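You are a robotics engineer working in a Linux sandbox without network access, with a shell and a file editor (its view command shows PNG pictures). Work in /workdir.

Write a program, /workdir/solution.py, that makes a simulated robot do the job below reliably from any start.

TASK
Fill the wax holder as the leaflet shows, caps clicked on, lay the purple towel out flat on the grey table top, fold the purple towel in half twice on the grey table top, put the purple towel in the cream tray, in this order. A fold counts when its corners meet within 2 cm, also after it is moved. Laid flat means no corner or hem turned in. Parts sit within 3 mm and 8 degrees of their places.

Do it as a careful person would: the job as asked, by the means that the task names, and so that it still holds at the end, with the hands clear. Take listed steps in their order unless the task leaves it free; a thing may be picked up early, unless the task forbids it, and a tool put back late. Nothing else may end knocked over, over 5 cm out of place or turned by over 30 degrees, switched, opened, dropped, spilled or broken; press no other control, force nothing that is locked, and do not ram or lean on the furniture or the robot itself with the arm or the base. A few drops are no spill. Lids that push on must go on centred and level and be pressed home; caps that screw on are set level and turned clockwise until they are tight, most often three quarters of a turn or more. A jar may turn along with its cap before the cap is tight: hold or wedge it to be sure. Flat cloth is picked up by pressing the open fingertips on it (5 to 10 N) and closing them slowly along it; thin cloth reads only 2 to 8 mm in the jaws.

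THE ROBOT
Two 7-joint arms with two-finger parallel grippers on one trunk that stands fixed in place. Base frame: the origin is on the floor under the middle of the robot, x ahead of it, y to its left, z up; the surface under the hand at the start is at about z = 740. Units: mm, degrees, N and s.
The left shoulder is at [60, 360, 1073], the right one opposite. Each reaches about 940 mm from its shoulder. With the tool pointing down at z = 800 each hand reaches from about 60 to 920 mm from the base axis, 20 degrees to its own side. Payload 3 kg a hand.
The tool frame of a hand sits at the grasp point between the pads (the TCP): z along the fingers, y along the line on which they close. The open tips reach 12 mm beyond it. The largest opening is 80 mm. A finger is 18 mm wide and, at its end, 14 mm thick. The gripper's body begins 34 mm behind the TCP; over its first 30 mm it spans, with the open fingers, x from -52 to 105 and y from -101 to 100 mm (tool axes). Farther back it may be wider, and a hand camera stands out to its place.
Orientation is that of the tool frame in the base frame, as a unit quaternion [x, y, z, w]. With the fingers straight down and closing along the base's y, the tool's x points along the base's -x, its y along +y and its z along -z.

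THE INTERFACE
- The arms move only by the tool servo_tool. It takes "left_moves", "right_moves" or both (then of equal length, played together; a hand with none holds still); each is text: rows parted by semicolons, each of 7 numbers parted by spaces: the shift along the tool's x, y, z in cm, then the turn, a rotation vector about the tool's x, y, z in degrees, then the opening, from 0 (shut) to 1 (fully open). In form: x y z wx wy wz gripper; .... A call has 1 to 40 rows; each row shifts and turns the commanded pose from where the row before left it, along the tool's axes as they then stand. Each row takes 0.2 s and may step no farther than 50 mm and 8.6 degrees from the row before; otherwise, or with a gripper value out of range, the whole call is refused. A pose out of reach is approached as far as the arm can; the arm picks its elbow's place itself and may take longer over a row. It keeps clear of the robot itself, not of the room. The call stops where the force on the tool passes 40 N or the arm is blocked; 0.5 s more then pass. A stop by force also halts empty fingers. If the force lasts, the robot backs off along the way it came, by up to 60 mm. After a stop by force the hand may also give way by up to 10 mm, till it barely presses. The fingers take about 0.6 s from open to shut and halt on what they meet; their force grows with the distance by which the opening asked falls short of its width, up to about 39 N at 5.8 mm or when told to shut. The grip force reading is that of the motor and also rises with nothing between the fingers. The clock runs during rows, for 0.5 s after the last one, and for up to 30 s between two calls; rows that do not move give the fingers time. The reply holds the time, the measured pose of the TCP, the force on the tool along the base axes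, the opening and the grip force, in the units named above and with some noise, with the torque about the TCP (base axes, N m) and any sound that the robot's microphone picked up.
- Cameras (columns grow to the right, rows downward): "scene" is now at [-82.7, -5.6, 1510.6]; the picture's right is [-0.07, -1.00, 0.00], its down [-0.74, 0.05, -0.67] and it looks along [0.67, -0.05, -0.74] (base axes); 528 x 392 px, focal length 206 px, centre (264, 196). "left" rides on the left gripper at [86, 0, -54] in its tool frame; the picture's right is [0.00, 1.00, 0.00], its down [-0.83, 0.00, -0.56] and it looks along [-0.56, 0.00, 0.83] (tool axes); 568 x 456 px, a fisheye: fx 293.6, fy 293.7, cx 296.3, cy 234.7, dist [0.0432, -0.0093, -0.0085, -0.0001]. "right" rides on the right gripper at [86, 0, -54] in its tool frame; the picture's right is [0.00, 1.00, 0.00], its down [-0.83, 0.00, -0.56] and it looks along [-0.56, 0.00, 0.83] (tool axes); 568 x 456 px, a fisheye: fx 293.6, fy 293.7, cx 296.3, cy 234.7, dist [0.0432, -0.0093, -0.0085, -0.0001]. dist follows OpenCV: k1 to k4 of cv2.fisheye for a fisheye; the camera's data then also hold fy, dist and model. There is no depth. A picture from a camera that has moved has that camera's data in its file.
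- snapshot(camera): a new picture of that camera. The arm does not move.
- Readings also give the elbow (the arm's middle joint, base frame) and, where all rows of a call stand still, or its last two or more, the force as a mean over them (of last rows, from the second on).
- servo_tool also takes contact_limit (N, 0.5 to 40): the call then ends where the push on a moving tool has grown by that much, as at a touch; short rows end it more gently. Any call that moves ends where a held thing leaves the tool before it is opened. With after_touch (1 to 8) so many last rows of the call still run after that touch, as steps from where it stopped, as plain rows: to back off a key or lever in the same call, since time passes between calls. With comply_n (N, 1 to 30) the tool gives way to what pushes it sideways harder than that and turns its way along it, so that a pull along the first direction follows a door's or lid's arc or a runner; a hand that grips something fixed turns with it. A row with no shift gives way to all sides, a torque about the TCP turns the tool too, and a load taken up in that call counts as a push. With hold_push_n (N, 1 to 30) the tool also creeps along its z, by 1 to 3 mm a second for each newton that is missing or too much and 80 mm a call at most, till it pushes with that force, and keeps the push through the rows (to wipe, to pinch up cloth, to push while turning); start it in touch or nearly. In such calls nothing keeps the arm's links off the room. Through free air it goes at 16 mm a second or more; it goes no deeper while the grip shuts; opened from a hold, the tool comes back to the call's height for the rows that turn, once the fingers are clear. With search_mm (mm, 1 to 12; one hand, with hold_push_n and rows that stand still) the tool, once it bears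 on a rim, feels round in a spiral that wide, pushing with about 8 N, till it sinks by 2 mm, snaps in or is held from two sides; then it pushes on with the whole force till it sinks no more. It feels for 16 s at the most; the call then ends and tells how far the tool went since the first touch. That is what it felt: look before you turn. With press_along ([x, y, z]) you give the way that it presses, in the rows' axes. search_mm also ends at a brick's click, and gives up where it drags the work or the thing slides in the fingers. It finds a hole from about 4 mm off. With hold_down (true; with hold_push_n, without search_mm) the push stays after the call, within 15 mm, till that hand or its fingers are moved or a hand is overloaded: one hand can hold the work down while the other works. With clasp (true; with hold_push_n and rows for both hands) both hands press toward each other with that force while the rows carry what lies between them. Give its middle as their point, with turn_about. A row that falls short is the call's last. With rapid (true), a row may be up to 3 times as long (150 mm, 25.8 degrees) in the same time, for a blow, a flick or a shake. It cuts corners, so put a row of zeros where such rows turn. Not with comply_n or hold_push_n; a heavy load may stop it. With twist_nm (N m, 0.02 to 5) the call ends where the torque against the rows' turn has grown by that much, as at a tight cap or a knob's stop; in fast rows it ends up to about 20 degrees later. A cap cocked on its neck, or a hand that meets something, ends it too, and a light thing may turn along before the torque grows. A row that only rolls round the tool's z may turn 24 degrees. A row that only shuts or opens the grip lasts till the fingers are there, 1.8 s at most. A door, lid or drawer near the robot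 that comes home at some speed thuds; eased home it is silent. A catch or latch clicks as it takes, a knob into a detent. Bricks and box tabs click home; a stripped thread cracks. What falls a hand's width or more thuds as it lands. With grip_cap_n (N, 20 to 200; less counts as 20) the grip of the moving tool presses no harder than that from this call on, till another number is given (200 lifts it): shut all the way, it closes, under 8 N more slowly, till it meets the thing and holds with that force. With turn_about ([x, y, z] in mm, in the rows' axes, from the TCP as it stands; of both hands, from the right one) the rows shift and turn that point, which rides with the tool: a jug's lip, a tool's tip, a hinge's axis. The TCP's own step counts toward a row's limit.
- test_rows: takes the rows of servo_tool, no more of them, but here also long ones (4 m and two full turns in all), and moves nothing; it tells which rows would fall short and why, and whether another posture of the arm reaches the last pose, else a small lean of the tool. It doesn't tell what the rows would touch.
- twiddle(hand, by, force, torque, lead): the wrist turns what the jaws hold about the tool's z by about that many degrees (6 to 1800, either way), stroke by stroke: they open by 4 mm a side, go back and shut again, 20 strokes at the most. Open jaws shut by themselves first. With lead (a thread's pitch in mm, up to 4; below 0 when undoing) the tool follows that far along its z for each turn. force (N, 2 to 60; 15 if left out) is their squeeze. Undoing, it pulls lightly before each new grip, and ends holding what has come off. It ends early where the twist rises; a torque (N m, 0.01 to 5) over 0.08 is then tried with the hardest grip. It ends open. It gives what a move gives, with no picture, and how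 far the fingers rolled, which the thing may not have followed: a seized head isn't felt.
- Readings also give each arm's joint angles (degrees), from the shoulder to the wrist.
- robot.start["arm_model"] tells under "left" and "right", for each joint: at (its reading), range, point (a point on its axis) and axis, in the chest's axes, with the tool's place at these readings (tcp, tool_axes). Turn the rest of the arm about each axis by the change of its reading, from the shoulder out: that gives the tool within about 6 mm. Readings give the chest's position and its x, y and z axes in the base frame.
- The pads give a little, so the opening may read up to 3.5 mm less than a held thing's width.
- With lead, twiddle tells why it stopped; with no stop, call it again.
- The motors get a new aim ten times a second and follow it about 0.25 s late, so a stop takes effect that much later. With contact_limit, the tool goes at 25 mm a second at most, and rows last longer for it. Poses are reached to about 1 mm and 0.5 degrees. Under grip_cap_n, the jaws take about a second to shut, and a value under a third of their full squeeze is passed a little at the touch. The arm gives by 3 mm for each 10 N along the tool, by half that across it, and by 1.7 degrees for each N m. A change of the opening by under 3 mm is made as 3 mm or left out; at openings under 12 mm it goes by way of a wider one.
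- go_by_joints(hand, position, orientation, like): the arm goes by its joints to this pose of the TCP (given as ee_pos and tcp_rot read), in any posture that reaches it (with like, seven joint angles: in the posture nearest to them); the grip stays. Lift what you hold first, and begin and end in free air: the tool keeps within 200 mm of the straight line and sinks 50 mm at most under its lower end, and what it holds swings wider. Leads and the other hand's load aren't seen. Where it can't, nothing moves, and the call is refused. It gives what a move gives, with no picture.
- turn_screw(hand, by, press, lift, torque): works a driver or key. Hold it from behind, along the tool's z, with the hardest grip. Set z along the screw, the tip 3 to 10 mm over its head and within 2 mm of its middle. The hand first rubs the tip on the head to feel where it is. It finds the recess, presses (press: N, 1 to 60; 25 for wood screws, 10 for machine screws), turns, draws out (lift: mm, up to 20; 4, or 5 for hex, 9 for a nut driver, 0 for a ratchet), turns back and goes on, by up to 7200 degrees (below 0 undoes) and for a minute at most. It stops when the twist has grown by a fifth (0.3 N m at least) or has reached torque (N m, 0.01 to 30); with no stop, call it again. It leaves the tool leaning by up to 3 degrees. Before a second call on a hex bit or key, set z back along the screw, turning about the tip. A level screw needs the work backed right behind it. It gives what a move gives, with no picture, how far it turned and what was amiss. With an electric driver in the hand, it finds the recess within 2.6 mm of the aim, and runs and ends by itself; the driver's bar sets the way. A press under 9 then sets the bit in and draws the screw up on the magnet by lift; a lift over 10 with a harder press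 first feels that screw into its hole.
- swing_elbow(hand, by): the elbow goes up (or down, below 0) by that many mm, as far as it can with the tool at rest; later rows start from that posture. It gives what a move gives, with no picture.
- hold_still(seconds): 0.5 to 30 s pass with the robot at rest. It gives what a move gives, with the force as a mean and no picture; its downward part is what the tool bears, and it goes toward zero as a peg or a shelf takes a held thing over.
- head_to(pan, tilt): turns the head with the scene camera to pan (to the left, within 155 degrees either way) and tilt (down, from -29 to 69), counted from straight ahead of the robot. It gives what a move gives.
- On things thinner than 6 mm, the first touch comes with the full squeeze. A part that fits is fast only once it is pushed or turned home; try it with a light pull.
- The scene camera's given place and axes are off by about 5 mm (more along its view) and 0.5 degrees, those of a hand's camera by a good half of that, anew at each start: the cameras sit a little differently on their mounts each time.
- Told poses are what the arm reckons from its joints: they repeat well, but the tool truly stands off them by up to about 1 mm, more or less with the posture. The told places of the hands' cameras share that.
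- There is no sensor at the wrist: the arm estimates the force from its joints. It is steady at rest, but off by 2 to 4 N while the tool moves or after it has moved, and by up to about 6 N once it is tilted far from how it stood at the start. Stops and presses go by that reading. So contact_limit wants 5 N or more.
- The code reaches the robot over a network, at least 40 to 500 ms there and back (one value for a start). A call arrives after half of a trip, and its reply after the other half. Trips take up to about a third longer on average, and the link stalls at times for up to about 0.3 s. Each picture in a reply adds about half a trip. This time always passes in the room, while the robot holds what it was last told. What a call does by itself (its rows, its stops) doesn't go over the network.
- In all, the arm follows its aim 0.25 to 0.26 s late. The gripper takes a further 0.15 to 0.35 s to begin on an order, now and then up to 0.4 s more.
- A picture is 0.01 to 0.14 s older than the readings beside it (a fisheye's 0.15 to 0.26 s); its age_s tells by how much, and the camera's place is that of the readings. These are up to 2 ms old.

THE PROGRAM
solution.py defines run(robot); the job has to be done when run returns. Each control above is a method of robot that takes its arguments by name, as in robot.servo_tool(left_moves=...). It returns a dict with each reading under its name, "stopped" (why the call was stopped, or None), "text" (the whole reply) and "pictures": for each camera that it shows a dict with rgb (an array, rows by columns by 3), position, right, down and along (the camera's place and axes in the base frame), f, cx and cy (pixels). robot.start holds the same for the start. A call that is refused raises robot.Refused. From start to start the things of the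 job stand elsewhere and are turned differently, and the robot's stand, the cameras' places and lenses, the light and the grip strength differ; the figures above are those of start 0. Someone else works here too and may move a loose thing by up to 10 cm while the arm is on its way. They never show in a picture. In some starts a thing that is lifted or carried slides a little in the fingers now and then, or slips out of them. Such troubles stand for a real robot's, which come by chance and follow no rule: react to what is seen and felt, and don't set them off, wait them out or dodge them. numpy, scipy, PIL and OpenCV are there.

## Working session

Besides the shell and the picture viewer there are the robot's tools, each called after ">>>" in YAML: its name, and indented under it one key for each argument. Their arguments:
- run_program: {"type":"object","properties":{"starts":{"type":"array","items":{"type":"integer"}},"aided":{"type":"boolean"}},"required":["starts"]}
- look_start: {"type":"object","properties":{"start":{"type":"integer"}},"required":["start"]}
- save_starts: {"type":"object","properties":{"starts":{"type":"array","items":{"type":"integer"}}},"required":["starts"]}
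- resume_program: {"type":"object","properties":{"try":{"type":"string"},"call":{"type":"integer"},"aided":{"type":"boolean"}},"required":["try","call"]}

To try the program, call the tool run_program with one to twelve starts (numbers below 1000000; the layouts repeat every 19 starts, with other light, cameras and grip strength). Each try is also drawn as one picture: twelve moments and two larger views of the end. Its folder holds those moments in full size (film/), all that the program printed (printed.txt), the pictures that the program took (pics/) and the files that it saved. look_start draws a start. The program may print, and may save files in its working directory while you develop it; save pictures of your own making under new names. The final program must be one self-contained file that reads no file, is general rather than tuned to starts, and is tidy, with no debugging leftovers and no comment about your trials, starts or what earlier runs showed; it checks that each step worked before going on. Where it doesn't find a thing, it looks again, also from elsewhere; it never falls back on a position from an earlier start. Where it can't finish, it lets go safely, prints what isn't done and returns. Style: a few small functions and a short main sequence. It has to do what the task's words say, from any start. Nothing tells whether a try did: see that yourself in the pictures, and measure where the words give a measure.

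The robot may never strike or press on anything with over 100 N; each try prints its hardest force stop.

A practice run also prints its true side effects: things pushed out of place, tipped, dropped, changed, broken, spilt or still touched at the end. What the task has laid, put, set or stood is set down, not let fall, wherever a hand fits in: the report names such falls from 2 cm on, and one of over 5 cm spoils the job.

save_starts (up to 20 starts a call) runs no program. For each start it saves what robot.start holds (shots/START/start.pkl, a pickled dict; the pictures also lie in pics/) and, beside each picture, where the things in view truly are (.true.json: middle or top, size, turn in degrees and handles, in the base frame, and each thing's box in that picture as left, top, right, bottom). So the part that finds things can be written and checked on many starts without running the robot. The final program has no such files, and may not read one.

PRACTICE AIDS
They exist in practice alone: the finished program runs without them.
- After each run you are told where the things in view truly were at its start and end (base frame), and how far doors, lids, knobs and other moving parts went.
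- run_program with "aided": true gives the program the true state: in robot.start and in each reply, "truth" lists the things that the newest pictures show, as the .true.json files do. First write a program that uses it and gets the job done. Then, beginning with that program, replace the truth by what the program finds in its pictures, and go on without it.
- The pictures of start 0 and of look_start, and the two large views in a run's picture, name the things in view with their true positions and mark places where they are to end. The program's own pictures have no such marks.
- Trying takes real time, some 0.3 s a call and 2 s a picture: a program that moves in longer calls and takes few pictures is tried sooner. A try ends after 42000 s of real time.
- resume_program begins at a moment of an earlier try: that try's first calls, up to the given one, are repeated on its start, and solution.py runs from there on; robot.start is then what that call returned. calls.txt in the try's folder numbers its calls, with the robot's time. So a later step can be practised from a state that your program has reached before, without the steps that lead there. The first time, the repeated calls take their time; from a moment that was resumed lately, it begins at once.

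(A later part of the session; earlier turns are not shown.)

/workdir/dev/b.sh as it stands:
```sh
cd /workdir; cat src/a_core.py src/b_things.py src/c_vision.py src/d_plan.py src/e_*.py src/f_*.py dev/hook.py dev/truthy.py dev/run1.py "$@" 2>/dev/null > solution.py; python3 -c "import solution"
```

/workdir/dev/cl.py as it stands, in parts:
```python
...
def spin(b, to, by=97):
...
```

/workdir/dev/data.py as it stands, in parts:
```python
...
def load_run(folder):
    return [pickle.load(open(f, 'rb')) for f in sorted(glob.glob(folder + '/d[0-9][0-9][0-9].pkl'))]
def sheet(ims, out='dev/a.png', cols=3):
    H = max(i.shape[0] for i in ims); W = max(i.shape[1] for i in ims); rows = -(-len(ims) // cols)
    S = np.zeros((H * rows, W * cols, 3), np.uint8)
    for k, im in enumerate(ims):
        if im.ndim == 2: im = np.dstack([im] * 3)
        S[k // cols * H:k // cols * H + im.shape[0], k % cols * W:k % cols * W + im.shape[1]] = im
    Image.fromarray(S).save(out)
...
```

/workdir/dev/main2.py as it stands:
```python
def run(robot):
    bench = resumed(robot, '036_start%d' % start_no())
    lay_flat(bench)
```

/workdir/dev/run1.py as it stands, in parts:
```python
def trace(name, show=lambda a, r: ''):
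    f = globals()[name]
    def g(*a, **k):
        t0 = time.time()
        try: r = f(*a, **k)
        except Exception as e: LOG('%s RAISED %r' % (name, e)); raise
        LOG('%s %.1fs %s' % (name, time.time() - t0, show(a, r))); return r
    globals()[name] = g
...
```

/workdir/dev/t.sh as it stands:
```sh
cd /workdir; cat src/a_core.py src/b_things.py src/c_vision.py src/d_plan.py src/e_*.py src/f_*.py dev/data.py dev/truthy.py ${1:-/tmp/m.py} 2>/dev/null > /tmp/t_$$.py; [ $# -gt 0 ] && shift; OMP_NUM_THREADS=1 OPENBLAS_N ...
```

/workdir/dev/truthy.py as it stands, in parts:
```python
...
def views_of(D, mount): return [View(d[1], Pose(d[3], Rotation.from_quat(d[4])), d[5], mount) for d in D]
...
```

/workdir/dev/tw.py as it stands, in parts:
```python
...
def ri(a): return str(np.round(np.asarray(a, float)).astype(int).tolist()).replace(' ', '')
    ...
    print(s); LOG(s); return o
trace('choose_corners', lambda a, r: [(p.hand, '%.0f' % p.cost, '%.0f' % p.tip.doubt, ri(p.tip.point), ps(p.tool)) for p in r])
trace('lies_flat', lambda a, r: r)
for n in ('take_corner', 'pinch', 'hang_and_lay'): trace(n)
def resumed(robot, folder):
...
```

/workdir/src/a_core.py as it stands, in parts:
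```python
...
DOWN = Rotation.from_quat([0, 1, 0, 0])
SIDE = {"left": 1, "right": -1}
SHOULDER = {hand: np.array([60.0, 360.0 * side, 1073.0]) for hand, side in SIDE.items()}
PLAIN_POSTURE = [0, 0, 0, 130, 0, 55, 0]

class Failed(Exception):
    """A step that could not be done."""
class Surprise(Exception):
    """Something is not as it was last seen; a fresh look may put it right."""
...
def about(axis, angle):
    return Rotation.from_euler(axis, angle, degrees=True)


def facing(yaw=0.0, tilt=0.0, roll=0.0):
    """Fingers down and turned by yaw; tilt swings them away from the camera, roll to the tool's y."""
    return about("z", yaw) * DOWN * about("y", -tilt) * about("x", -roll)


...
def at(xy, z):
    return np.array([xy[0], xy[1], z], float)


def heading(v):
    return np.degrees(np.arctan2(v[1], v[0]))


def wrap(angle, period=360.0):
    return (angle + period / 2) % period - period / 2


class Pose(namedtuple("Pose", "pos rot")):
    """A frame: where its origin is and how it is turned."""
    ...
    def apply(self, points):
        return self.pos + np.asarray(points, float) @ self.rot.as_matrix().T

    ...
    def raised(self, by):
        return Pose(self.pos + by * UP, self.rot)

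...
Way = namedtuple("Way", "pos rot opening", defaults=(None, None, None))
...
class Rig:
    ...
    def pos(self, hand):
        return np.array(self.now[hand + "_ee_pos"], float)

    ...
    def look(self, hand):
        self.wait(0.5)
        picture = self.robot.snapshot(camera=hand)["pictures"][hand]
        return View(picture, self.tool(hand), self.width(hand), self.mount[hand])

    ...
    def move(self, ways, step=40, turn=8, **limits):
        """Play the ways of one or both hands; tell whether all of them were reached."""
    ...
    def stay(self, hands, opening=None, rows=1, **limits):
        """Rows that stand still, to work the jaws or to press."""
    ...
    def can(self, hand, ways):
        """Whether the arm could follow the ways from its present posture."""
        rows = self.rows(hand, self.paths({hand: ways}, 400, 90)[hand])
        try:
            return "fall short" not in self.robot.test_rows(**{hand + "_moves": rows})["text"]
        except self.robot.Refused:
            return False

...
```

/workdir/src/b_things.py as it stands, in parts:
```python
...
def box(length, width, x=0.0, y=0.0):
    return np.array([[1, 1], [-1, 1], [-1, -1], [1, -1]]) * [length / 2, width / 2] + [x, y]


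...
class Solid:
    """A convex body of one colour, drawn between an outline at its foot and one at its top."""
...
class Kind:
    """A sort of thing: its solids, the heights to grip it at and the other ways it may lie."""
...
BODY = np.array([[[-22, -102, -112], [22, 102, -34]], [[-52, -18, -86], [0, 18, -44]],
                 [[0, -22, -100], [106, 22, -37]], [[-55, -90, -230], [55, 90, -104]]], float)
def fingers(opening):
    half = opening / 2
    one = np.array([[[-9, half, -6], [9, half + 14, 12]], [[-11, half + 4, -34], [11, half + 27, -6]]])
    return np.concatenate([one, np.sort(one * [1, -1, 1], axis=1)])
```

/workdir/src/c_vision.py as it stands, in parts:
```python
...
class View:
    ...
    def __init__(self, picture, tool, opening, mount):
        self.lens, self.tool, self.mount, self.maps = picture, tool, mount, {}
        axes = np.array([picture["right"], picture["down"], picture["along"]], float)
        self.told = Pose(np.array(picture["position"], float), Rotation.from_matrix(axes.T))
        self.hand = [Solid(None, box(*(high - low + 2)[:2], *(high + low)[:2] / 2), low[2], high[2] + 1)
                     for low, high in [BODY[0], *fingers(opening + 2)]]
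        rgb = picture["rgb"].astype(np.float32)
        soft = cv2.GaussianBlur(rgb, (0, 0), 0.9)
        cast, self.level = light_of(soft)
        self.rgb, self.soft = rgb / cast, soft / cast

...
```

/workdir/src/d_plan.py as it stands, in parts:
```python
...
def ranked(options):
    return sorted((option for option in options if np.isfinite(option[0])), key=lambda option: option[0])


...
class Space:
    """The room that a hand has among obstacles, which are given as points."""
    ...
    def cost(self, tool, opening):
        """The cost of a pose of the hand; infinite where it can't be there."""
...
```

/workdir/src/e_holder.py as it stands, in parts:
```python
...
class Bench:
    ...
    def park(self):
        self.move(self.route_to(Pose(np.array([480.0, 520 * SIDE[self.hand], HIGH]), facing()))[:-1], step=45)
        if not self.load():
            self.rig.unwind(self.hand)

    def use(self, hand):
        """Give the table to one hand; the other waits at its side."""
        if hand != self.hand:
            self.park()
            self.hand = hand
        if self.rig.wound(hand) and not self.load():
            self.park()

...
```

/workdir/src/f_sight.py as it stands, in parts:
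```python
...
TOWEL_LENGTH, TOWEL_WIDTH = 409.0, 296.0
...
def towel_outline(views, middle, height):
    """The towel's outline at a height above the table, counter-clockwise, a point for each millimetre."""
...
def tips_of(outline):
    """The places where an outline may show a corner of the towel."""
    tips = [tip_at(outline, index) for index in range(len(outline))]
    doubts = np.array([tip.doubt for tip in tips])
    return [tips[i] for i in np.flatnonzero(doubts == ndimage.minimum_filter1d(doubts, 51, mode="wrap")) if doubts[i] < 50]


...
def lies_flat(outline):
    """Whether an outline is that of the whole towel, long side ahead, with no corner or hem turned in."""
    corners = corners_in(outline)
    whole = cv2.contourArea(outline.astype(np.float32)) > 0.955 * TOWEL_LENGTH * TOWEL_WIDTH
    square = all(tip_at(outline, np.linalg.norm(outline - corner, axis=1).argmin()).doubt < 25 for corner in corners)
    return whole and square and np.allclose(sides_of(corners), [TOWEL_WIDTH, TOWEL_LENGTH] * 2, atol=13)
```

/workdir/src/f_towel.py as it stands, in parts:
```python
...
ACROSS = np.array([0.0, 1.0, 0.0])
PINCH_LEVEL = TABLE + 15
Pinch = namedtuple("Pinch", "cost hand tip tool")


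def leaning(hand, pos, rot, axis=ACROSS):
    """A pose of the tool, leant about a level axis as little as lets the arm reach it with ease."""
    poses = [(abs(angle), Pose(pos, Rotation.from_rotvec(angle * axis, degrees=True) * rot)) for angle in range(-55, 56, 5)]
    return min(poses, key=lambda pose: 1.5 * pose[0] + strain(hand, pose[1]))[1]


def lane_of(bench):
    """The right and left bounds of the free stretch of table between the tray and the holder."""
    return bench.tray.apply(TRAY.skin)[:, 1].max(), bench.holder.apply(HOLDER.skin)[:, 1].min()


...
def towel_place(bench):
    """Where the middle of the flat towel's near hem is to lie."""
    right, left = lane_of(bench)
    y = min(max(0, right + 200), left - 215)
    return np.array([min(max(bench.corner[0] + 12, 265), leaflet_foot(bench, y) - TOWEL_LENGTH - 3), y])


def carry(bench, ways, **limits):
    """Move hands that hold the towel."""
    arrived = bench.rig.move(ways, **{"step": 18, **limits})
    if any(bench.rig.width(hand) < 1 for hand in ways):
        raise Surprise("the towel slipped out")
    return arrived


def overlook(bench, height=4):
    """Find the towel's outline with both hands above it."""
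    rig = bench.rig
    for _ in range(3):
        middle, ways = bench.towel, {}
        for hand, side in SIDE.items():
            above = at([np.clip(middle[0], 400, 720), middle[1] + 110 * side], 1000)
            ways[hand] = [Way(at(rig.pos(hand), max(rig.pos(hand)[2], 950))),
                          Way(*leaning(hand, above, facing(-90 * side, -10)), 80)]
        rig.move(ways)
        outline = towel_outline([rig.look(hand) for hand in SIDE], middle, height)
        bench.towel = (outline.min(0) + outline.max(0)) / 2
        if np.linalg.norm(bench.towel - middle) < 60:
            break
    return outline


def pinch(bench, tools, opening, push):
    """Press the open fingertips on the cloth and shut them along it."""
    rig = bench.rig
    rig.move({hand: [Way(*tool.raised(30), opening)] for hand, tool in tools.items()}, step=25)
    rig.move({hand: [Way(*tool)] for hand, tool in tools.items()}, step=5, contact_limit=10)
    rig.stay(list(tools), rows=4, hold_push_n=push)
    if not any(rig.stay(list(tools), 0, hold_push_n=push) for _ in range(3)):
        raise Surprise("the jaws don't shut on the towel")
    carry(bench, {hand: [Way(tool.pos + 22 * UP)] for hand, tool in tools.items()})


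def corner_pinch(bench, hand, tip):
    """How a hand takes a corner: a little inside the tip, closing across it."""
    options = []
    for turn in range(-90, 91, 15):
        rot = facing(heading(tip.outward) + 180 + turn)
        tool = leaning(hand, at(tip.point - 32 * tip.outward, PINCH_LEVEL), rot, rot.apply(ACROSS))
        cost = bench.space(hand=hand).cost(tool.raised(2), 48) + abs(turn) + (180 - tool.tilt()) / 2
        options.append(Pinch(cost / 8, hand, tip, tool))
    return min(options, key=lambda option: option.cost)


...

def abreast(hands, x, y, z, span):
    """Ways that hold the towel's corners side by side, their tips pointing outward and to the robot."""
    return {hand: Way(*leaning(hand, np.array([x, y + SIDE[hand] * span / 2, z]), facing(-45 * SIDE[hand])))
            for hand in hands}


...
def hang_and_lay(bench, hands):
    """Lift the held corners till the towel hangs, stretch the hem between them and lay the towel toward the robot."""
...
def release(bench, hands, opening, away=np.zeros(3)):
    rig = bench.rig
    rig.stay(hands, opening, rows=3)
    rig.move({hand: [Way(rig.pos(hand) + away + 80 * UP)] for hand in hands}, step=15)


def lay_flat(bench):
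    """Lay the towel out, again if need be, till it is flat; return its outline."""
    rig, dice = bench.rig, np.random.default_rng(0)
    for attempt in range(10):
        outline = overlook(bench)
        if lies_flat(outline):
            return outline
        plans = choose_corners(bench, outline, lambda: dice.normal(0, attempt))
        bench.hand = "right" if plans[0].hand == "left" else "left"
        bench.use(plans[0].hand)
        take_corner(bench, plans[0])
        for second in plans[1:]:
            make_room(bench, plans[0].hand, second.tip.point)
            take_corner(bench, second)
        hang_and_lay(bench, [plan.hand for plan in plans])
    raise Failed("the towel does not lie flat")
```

View /workdir/dev/a.png

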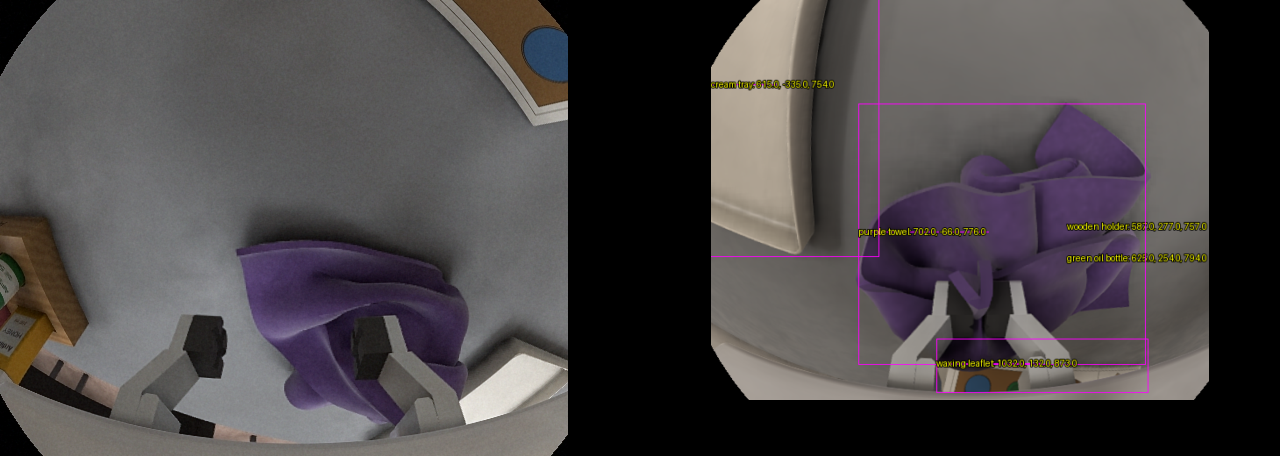

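```bash
cd /workdir && python3 - <<'E'
s=open('src/f_towel.py').read()
a=s.index("def corner_pinch"); b=s.index("def abreast")
s=s[:a]+'''def spin(bench, middle, angle):
    """Press on the towel with an open hand, slide it to the middle of the lane and turn it there."""
    rig, hand = bench.rig, "right" if angle > 0 else "left"
    bench.use(hand, both_out=True)
    rot = facing(heading(middle - SHOULDER[hand][:2]))
    tool = leaning(hand, at(middle, PINCH_LEVEL + 7), rot, rot.apply(ACROSS))
    rig.move({hand: [Way(at(middle, 950), tool.rot, 80), Way(at(middle, 835))]})
    rig.move({hand: [Way(tool.pos)]}, step=5, contact_limit=6)
    rig.stay([hand], rows=4, hold_push_n=4)
    x, y = towel_place(bench)
    bench.towel = np.array([x + TOWEL_LENGTH / 2, max(y, lane_of(bench)[0] + 187)])
    end = at(bench.towel, rig.pos(hand)[2])
    rig.move({hand: [Way(end, rot), Way(end, about("z", np.clip(angle, -110, 110)) * rot)]}, step=12, turn=6, hold_push_n=4)
    release(bench, [hand], 80)


def choose_corners(outline, luck):
    """For each hand a likely corner of one hem or, failing that, one corner to draw the towel out by.

    Also tells by how much the towel has to turn for them to face the robot.
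    """
    tips = [tip._replace(doubt=tip.doubt + luck()) for tip in tips_of(outline)]
    options = [(tip.doubt + 55, {"right": tip}, 180 - heading(tip.point - outline.mean(0))) for tip in tips]
    for left, right in product(tips, tips):
        hem, span = (right.index - left.index) % len(outline), left.point - right.point
        if np.linalg.norm(span) > 180:
            options.append((left.doubt + right.doubt + abs(hem - 285) / 8, dict(left=left, right=right), 90 - heading(span)))
    _, corners, angle = min(options, key=lambda option: option[0] + abs(wrap(option[2])) / 12)
    return corners, wrap(angle)


def corner_pinches(bench, corners):
    """Poses in which the hands take their corners, a little inside and closing across the tips, if there is room."""
    tools, space = {}, bench.space()
    for hand, tip in corners.items():
        options = []
        for yaw in -SIDE[hand] * np.arange(0, 111, 10):
            rot = facing(yaw)
            tool = leaning(hand, at(tip.point - 32 * tip.outward, PINCH_LEVEL), rot, rot.apply(ACROSS))
            askew = abs(wrap(yaw + 180 - heading(tip.outward)))
            options.append((Space(hand, space.obstacles).cost(tool.raised(4), 52) + askew + abs(yaw + 70 * SIDE[hand]) / 3, tool))
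        if not ranked(options):
            return None
        tools[hand] = ranked(options)[0][1]
        space.obstacles = np.r_[space.obstacles, tools[hand].apply(HAND.skin)]
    return tools


'''+s[b:]
s=s.replace('Pinch = namedtuple("Pinch", "cost hand tip tool")\n','')
s=s.replace('''    rig.move({hand: [Way(*tool.raised(30), opening)] for hand, tool in tools.items()}, step=25)
    rig.move(''','''    if not rig.move({hand: [Way(*tool.raised(150), opening), Way(*tool.raised(30))] for hand, tool in tools.items()}):
        raise Surprise("the hands did not arrive")
    rig.move(''')
a=s.index("def lay_flat")
s=s[:a]+'''def lay_flat(bench):
    """Lay the towel out, again if need be, till it is flat; return its outline."""
    dice = np.random.default_rng(0)
    for attempt in range(16):
        outline = overlook(bench)
        if lies_flat(outline):
            return outline
        corners, angle = choose_corners(outline, lambda: dice.normal(0, attempt / 2))
        tools = abs(angle) < 30 and corner_pinches(bench, corners)
        if tools:
            if len(tools) == 1:
                bench.use("right", both_out=True)
            pinch(bench, tools, 52, 7)
            hang_and_lay(bench, list(tools))
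        else:
            spin(bench, outline.mean(0), 1.1 * angle)
    raise Failed("the towel does not lie flat")
'''
s=s.replace('''    bench.use(hand, both_out=True)
''','''    step_aside(bench, OTHER[hand])
''').replace('''bench.use("right", both_out=True)''','''step_aside(bench, "left")''')
s=s.replace('''def pinch(bench''','''def step_aside(bench, hand):
    bench.hand = hand
    bench.park()


def pinch(bench''')
open('src/f_towel.py','w').write(s)
s=open('src/a_core.py').read()
s=s.replace('SIDE = {"left": 1, "right": -1}\n','SIDE = {"left": 1, "right": -1}\nOTHER = {"left": "right", "right": "left"}\n')
open('src/a_core.py','w').write(s)
s=open('src/b_things.py').read()
s+='''

def block(low, high):
    return Solid(None, box(*(high - low)[:2], *(high + low)[:2] / 2), low[2], high[2])


HAND = Kind("hand", [block(low - 8, high + 8) for low, high in BODY])
'''
open('src/b_things.py','w').write(s)
s=open('src/c_vision.py').read()
a=s.index("        self.hand = [Solid(None"); b=s.index("        rgb = picture[")
s=s[:a]+"        self.hand = [block(low - [1, 1, 0], high + 1) for low, high in [BODY[0], *fingers(opening + 2)]]\n"+s[b:]
open('src/c_vision.py','w').write(s)
s=open('dev/tw.py').read()
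a=s.index("trace('choose_corners'"); b=s.index("trace('lies_flat'")
s=s[:a]+"trace('choose_corners', lambda a, r: ([(h, '%.0f' % t.doubt, ri(t.point), ri(heading(t.outward))) for h, t in r[0].items()], ri(r[1])))\n"+s[b:]
s=s.replace("'take_corner', ","'spin', ")
open('dev/tw.py','w').write(s)
E
sh dev/b.sh dev/tw.py dev/main2.py
```

```text
(no output)
```

>>> resume_program:
  try: "036_start147"
  call: 214
  aided: true

```text
start 147: the program crashed; ended at 513 s after 67 calls; force stops 0; side effects: wx towel is still touched; picture: runs/041_start147/film.png
truly, at the start (base frame, mm): wooden holder middle [586.0, 277.0, 757.0], turned 114.0 degrees; yellow wax cartridge middle [762.0, 263.0, 800.0], turned -47.0 degrees; pink wax cartridge middle [824.0, 201.0, 800.0], turned -55.0 degrees; green oil bottle middle [738.0, 435.0, 788.0], turned -162.0 degrees; blue talc shaker middle [825.0, 86.0, 780.0], turned 164.0 degrees; cartridge cap middle [727.0, 370.0, 753.0], turned -108.0 degrees; cartridge cap middle [829.0, 363.0, 753.0], turned 154.0 degrees; talc cap middle [831.0, 450.0, 748.0], turned -161.0 degrees; purple towel middle [686.0, -42.0, 771.0], its own corners [[611.0, -94.0, 743.0], [719.0, -42.0, 744.0], [796.0, 65.0, 756.0], [555.0, -4.0, 745.0]], 26% lying open; grey table top top [810.0, 0.0, 740.0], turned -90.0 degrees; cream tray inside top [615.0, -335.0, 744.0], turned -90.0 degrees; cream tray middle [615.0, -335.0, 754.0], turned -90.0 degrees
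truly, at the end (base frame, mm): wooden holder middle [587.0, 277.0, 757.0], turned 114.0 degrees; yellow wax cartridge middle [573.0, 231.0, 806.0], turned -66.0 degrees; pink wax cartridge middle [544.0, 296.0, 806.0], turned -66.0 degrees; green oil bottle middle [625.0, 254.0, 794.0], turned 84.0 degrees; blue talc shaker middle [597.0, 320.0, 786.0], turned 52.0 degrees; cartridge cap middle [544.0, 296.0, 859.0], turned -66.0 degrees; cartridge cap middle [573.0, 231.0, 859.0], turned 114.0 degrees; talc cap middle [597.0, 320.0, 825.0], turned 122.0 degrees; purple towel middle [659.0, -20.0, 759.0], its own corners [[669.0, -134.0, 754.0], [738.0, -3.0, 744.0], [643.0, 157.0, 772.0], [538.0, -108.0, 747.0]], 34% lying open; grey table top top [810.0, 0.0, 740.0], turned -90.0 degrees; cream tray inside top [615.0, -335.0, 744.0], turned -90.0 degrees; cream tray middle [615.0, -335.0, 754.0], turned -90.0 degrees; waxing leaflet middle [1032.0, 132.0, 873.0], turned -98.0 degrees
OVER d004 seen [[558,-3],[613,-93],[770,-73],[793,66]] sides [105,158,141,245] area 0.239 own [[611,-94,743],[719,-42,744],[796,65,756],[555,-4,745]] open 0.26
OVER d006 seen [[537,-23],[638,-119],[762,-67],[783,74]] sides [139,135,142,264] area 0.271 own [[591,-101,743],[706,-42,743],[794,70,753],[534,-24,747]] open 0.29
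OVER d008 seen [[748,138],[538,-53],[683,-114],[770,85]] sides [284,157,218,58] area 0.290 own [[627,-120,743],[719,-5,743],[749,140,754],[536,-54,748]] open 0.31
OVER d010 seen [[715,152],[531,-65],[637,-119],[763,31]] sides [285,119,196,130] area 0.318 own [[637,-123,756],[727,-8,743],[714,154,759],[529,-67,747]] open 0.33
OVER d012 seen [[644,152],[550,-114],[676,-128],[779,-39]] sides [282,126,136,235] area 0.356 own [[676,-130,753],[738,-3,744],[643,154,754],[550,-119,747]] open 0.36
Traceback (most recent call last):
  File "solution.py", line 1461, in run
    lay_flat(bench)
    ~~~~~~~~^^^^^^^
  File "solution.py", line 1349, in lay_flat
    pinch(bench, tools, 52, 7)
    ~~~~~^^^^^^^^^^^^^^^^^^^^^
  File "solution.py", line 1409, in g
    try: r = f(*a, **k)
             ~^^^^^^^^^
  File "solution.py", line 1255, in pinch
    carry(bench, {hand: [Way(tool.pos + 22 * UP)] for hand, tool in tools.items()})
    ~~~~~^^^^^^^^^^^^^^^^^^^^^^^^^^^^^^^^^^^^^^^^^^^^^^^^^^^^^^^^^^^^^^^^^^^^^^^^^^
  File "solution.py", line 1220, in carry
    raise Surprise("the towel slipped out")
<run_path>.Surprise: the towel slipped out
```

```bash
cd /workdir && grep -v 'hold_still\|snapshot\|look d' runs/041_start147/log.txt | cut -c1-260 | sed -n '4,16p;50,70p'; cat > /tmp/m.py <<'E'
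D = load_run('runs/041_start147'); V=views_of(D,D[-1][6])
im=Image.open('runs/041_start147/film.png'); a=np.array(im.convert('RGB'))[600:,640:]
sheet([np.rot90(v.rgb.clip(0,255).astype(np.uint8),-1)[100:500] for v in V[3::2]]+[a[:,100:556]],cols=3)
E
sh dev/t.sh
```

```text
   # lies_flat 0.0s False
   # choose_corners 0.0s ([('left', '13', '[796,62]', '27'), ('right', '13', '[558,-3]', '162')], '75')
11 servo_tool {} | l n18 [479.0,520.1,1058.4] F[1.5,-0.4,-1.2] w79.4/0.0 j[-27,-16,6,138,2,58,-22] t390.1 []
12 go_by_joints {'hand': 'left', 'position': [479.0, 520.1, 1058.4], 'like': [0, 0, 0, 130, 0, 55, 0], 'orientation': [-0.0019999910000607496, 0.9999955000303749, -0.0009999955000303748, 0.0019999910000607496]} t391.6 []
13 servo_tool {} | r n12 [685.3,-17.7,835.0] F[1.0,0.2,0.1] w80.0/0.0 j[29,46,0,86,0,48,0] t394.8 []
14 servo_tool {'contact_limit': 6} | r n15 [685.6,-17.4,791.4] F[0.5,-0.1,5.2] w80.0/0.0 j[29,50,0,85,0,45,0] t397.9 ["stopped in row 12 (right hand): the force on the tool changed by as much as was asked; the commanded pose now lies on the row's line, as far 
15 servo_tool {'hold_push_n': 4} | r n4 [685.4,-17.2,791.9] F[0.1,0.0,4.2] w80.0/0.1 j[29,50,0,85,0,45,0] t399.3 []
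16 servo_tool {'hold_push_n': 4} | r n17 [649.6,-16.1,782.0] F[0.0,0.3,1.7] w80.0/0.0 j[16,48,16,93,-18,42,-70] t403.4 []
17 servo_tool {} | r n3 [649.6,-16.0,782.2] F[0.3,0.1,1.4] w80.0/0.0 j[16,48,16,93,-17,42,-70] t404.7 []
18 servo_tool {} | r n6 [650.3,-15.9,862.3] F[1.1,-0.2,-1.5] w80.0/0.1 j[14,40,18,95,-15,48,-72] t406.6 []
   # spin 30.9s 
19 servo_tool {} | l n16 [650.0,95.3,999.6] F[1.2,1.2,-0.8] w79.4/0.1 j[17,24,11,96,-15,66,-56] | r n16 [650.9,-125.0,999.9] F[1.1,0.2,-1.1] w80.0/0.1 j[12,22,14,100,-16,64,-58] t411.3 []
   # OVER d006 seen [[537,-23],[638,-119],[762,-67],[783,74]] sides [139,135,142,264] area 0.271 own [[591,-101,743],[706,-42,743],[794,70,753],[534,-24,747]] open 0.29
55 servo_tool {'hold_push_n': 4} | r n10 [650.5,-15.4,757.1] F[0.6,-0.3,2.2] w80.0/0.0 j[12,52,22,92,-26,41,-30] t488.6 []
56 servo_tool {} | r n3 [650.5,-15.4,757.1] F[0.7,-0.3,2.2] w80.0/0.0 j[12,52,22,92,-26,41,-30] t489.9 []
57 servo_tool {} | r n6 [649.9,-15.6,835.5] F[-0.3,-0.6,-1.1] w80.0/0.1 j[9,44,24,95,-23,47,-32] t491.8 []
   # spin 21.9s 
58 servo_tool {} | l n16 [651.3,95.2,1000.5] F[0.8,2.0,-0.9] w79.4/0.2 j[17,24,11,96,-14,66,-56] | r n16 [651.5,-125.7,1000.5] F[1.3,-0.8,0.1] w80.0/0.0 j[0,24,28,99,-21,66,-55] t495.7 []
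   # OVER d012 seen [[644,152],[550,-114],[676,-128],[779,-39]] sides [282,126,136,235] area 0.356 own [[676,-130,753],[738,-3,744],[643,154,754],[550,-119,747]] open 0.36
   # lies_flat 0.0s False
   # choose_corners 0.1s ([('left', '9', '[644,152]', '103'), ('right', '14', '[552,-118]', '-135')], '19')
63 servo_tool {} | l n10 [650.8,121.2,785.1] F[1.1,0.8,-1.0] w51.5/0.1 j[14,40,9,106,-10,35,-52] | r n10 [575.1,-95.7,785.4] F[0.8,-0.3,0.0] w52.0/0.0 j[7,35,19,119,-23,30,-7] t502.5 []
64 servo_tool {'contact_limit': 10} | l n7 [651.6,120.0,756.7] F[-0.3,-0.8,2.9] w51.6/0.3 j[14,44,8,104,-11,32,-51] | r n7 [574.7,-95.4,756.9] F[-1.3,-0.9,4.8] w52.0/0.0 j[8,38,17,118,-24,26,-6] t504.6 []
65 servo_tool {'hold_push_n': 7} | l n4 [651.5,119.8,755.8] F[-1.9,0.6,5.7] w51.6/0.2 j[14,44,8,104,-11,32,-51] | r n4 [574.8,-95.2,756.5] F[-3.0,-2.8,6.7] w52.0/0.0 j[8,39,17,118,-24,26,-6] t506.1 []
66 servo_tool {'hold_push_n': 7} | l n1 [651.9,119.1,755.8] F[1.2,-0.9,6.7] w6.4/9.1 j[14,44,8,104,-11,32,-51] | r n1 [576.1,-94.1,756.7] F[-0.1,-1.3,6.8] w0.0/17.9 j[8,39,18,118,-24,27,-6] t511.9 []
67 servo_tool {} | l n2 [650.2,122.3,772.5] F[0.6,0.1,-1.0] w6.2/8.5 j[14,42,8,106,-10,33,-51] | r n2 [572.7,-96.2,772.3] F[-0.9,0.8,-0.7] w0.0/17.8 j[7,36,18,119,-23,28,-7] t513.3 ['stopped in row 2 (right hand): the held thing left the tool; the commanded po
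   # pinch RAISED Surprise('the towel slipped out')
```

View /workdir/dev/a.png

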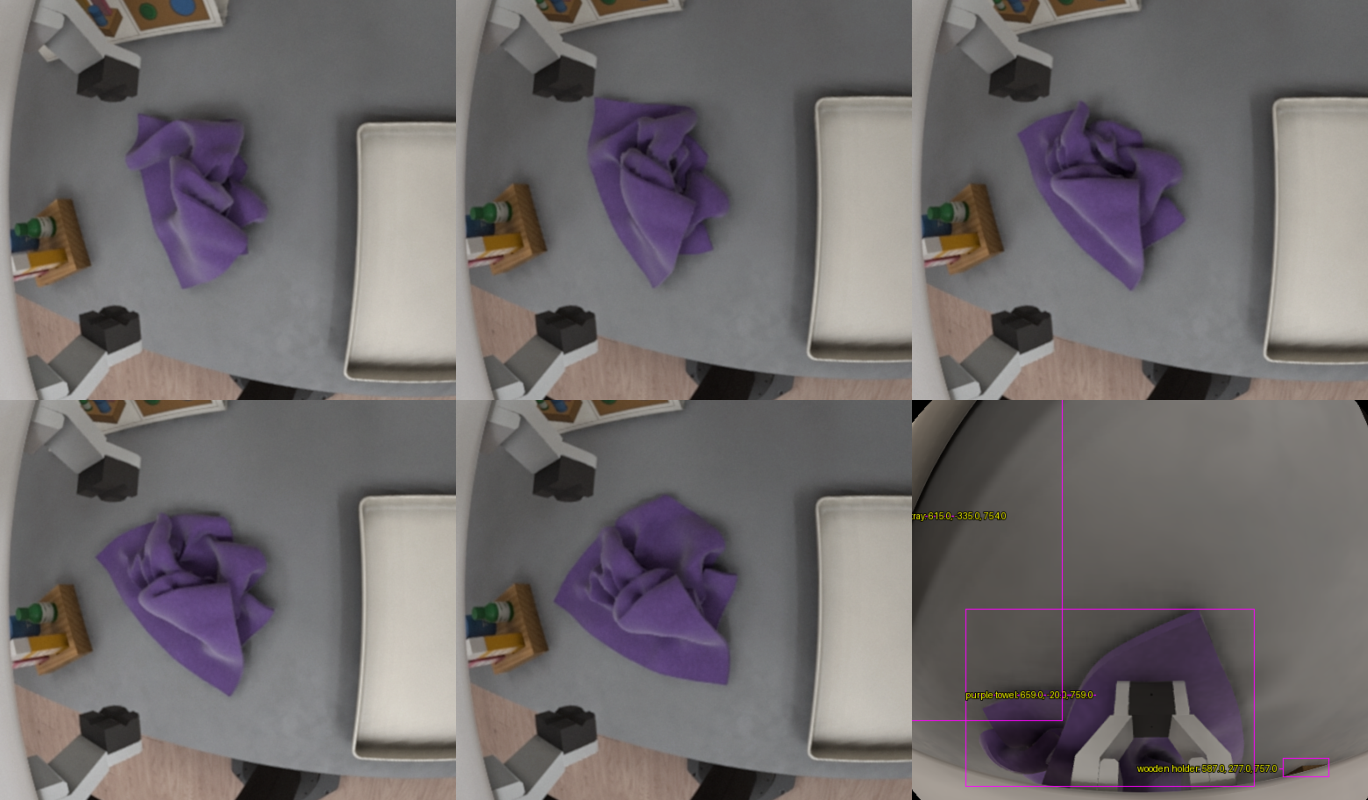

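```bash
cd /workdir && python3 - <<'E'
s=open('src/f_towel.py').read()
a=s.index("def choose_corners"); b=s.index("def abreast")
s=s[:a]+'''def corner_pinches(bench, hand, tip):
    """Poses in which a hand can take a corner, closing across one of its hems; the easiest first."""
    space, options = bench.space(hand=hand), []
    for turn, tilt in product((-60, -45, -30, 30, 45, 60), range(-20, 41, 10)):
        tool = Pose(at(tip.point - 28 * tip.outward, PINCH_LEVEL), facing(heading(tip.outward) + 180 + turn, tilt))
        options.append((space.cost(tool.raised(4), 60) + abs(tilt) + 2 * abs(abs(turn) - 45), tool))
    return ranked(options)


def choose_corners(bench, outline, luck):
    """The likeliest two corners of one hem, the far one first; failing that, one corner to draw the towel out by."""
    tips, options = tips_of(outline), []
    doubts = [tip.doubt + luck() for tip in tips]
    costs = {hand: [doubt + min(corner_pinches(bench, hand, tip)[:1], default=[np.inf])[0] / 10
                    for tip, doubt in zip(tips, doubts)] for hand in SIDE}
    for hand in SIDE:
        options += [(cost + 55, [(hand, tip)]) for cost, tip in zip(costs[hand], tips)]
    for (one, left), (other, right) in product(*(zip(costs[hand], tips) for hand in SIDE)):
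        hem, span = (right.index - left.index) % len(outline), left.point - right.point
        if np.linalg.norm(span) > 150 and abs(wrap(heading(span) - 90)) < 115:
            pair = [("left", left), ("right", right)]
            options.append((one + other + abs(hem - 285) / 8, pair if span[0] > 0 else pair[::-1]))
    if not ranked(options):
        raise Failed("the towel can't be reached")
    return ranked(options)[0][1]


def take_corner(bench, hand, tip):
    rig = bench.rig
    for _, tool in corner_pinches(bench, hand, tip)[:12]:
        ways = [Way(at(rig.pos(hand), 915)), Way(at(tool.pos, 915), tool.rot, 60), Way(at(tool.pos, 840))]
        if rig.can(hand, ways + [Way(*tool)]):
            break
    if not rig.move({hand: ways}):
        raise Surprise("the hand did not arrive")
    tips = tips_of(towel_outline([rig.look(hand)], tip.point, 6))
    again = min(tips, key=lambda one: one.doubt + np.linalg.norm(one.point - tip.point) / 2, default=None)
    if again is None or np.linalg.norm(again.point - tip.point) > 40:
        raise Surprise("the towel's corner is not where it was")
    turn = about("z", np.clip(wrap(heading(again.outward) - heading(tip.outward)), -15, 15))
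    pinch(bench, {hand: Pose(at(again.point - 28 * again.outward, PINCH_LEVEL), turn * tool.rot)}, 60, 7)


def make_room(bench, hand, pivot):
    """Swing and lean a hand that holds a corner to its own side, about the corner that the other hand is to take."""
    tool = bench.rig.tool(hand)
    hem = at(tool.pos[:2] - pivot, 0)
    for lean, swing in product((30, 20, 10), (15, 0)):
        turn = about("z", np.clip(wrap(90 * SIDE[hand] - heading(hem)), -swing, swing))
        aside = Pose(at(pivot, 805) + 0.93 * turn.apply(hem), about("x", -lean * SIDE[hand]) * turn * tool.rot)
        if np.isfinite(bench.space(hand=hand).cost(aside, 20)):
            return carry(bench, {hand: [Way(*aside)]})


'''+s[b:]
s=s.replace('''    if not rig.move({hand: [Way(*tool.raised(150), opening), Way(*tool.raised(30))] for hand, tool in tools.items()}):
''','''    if not rig.move({hand: [Way(*tool.raised(70), opening), Way(*tool.raised(30))] for hand, tool in tools.items()}):
''')
a=s.index("        corners, angle = choose"); b=s.index('    raise Failed("the towel does not lie')
s=s[:a]+'''        corners = choose_corners(bench, outline, lambda: dice.normal(0, attempt))
        step_aside(bench, OTHER[corners[0][0]])
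        take_corner(bench, *corners[0])
        for hand, tip in corners[1:]:
            make_room(bench, OTHER[hand], tip.point)
            take_corner(bench, hand, tip)
        hang_and_lay(bench, [hand for hand, _ in corners])
'''+s[b:]
s=s.replace("range(16)","range(3)")
open('src/f_towel.py','w').write(s)
s=open('dev/tw.py').read()
a=s.index("trace('choose_corners'"); b=s.index("trace('lies_flat'")
s=s[:a]+"trace('choose_corners', lambda a, r: [(h, '%.0f' % t.doubt, ri(t.point), ri(heading(t.outward))) for h, t in r])\n"+s[b:]
open('dev/tw.py','w').write(s)
E
sh dev/b.sh dev/tw.py dev/main2.py
```

```text
(no output)
```

>>> resume_program:
  try: "036_start147"
  call: 214
  aided: true

```text
start 147: the program crashed; ended at 420 s after 31 calls; force stops 0; side effects: wx towel is still touched; picture: runs/042_start147/film.png
truly, at the start (base frame, mm): wooden holder middle [586.0, 277.0, 757.0], turned 114.0 degrees; yellow wax cartridge middle [762.0, 263.0, 800.0], turned -47.0 degrees; pink wax cartridge middle [824.0, 201.0, 800.0], turned -55.0 degrees; green oil bottle middle [738.0, 435.0, 788.0], turned -162.0 degrees; blue talc shaker middle [825.0, 86.0, 780.0], turned 164.0 degrees; cartridge cap middle [727.0, 370.0, 753.0], turned -108.0 degrees; cartridge cap middle [829.0, 363.0, 753.0], turned 154.0 degrees; talc cap middle [831.0, 450.0, 748.0], turned -161.0 degrees; purple towel middle [686.0, -42.0, 771.0], its own corners [[611.0, -94.0, 743.0], [719.0, -42.0, 744.0], [796.0, 65.0, 756.0], [555.0, -4.0, 745.0]], 26% lying open; grey table top top [810.0, 0.0, 740.0], turned -90.0 degrees; cream tray inside top [615.0, -335.0, 744.0], turned -90.0 degrees; cream tray middle [615.0, -335.0, 754.0], turned -90.0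 degrees
truly, at the end (base frame, mm): wooden holder middle [587.0, 277.0, 757.0], turned 114.0 degrees; yellow wax cartridge middle [573.0, 231.0, 806.0], turned -66.0 degrees; pink wax cartridge middle [544.0, 296.0, 806.0], turned -66.0 degrees; green oil bottle middle [625.0, 254.0, 794.0], turned 84.0 degrees; cartridge cap middle [544.0, 296.0, 859.0], turned -66.0 degrees; cartridge cap middle [573.0, 231.0, 859.0], turned 114.0 degrees; talc cap middle [597.0, 320.0, 825.0], turned 122.0 degrees; purple towel middle [683.0, -29.0, 776.0], its own corners [[615.0, -98.0, 743.0], [719.0, -42.0, 743.0], [736.0, 107.0, 800.0], [564.0, 22.0, 745.0]], 23% lying open; grey table top top [810.0, 0.0, 740.0], turned -90.0 degrees; cream tray inside top [615.0, -335.0, 744.0], turned -90.0 degrees; waxing leaflet middle [1032.0, 132.0, 873.0], turned -98.0 degrees; cream tray middle [615.0, -335.0, 754.0], turned -90.0 degrees
OVER d004 seen [[558,-3],[658,-115],[771,-72],[791,66]] sides [150,121,140,243] area 0.239 own [[611,-94,743],[719,-42,744],[796,65,756],[555,-4,745]] open 0.26
Traceback (most recent call last):
  File "solution.py", line 1481, in run
    lay_flat(bench)
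    ~~~~~~~~^^^^^^^
  File "solution.py", line 1371, in lay_flat
    take_corner(bench, hand, tip)
    ~~~~~~~~~~~^^^^^^^^^^^^^^^^^^
  File "solution.py", line 1314, in take_corner
    pinch(bench, {hand: Pose(at(again.point - 28 * again.outward, PINCH_LEVEL), turn * tool.rot)}, 60, 7)
    ~~~~~^^^^^^^^^^^^^^^^^^^^^^^^^^^^^^^^^^^^^^^^^^^^^^^^^^^^^^^^^^^^^^^^^^^^^^^^^^^^^^^^^^^^^^^^^^^^^^^^
  File "solution.py", line 1429, in g
    try: r = f(*a, **k)
             ~^^^^^^^^^
  File "solution.py", line 1255, in pinch
    carry(bench, {hand: [Way(tool.pos + 22 * UP)] for hand, tool in tools.items()})
    ~~~~~^^^^^^^^^^^^^^^^^^^^^^^^^^^^^^^^^^^^^^^^^^^^^^^^^^^^^^^^^^^^^^^^^^^^^^^^^^
  File "solution.py", line 1220, in carry
    raise Surprise("the towel slipped out")
<run_path>.Surprise: the towel slipped out
```

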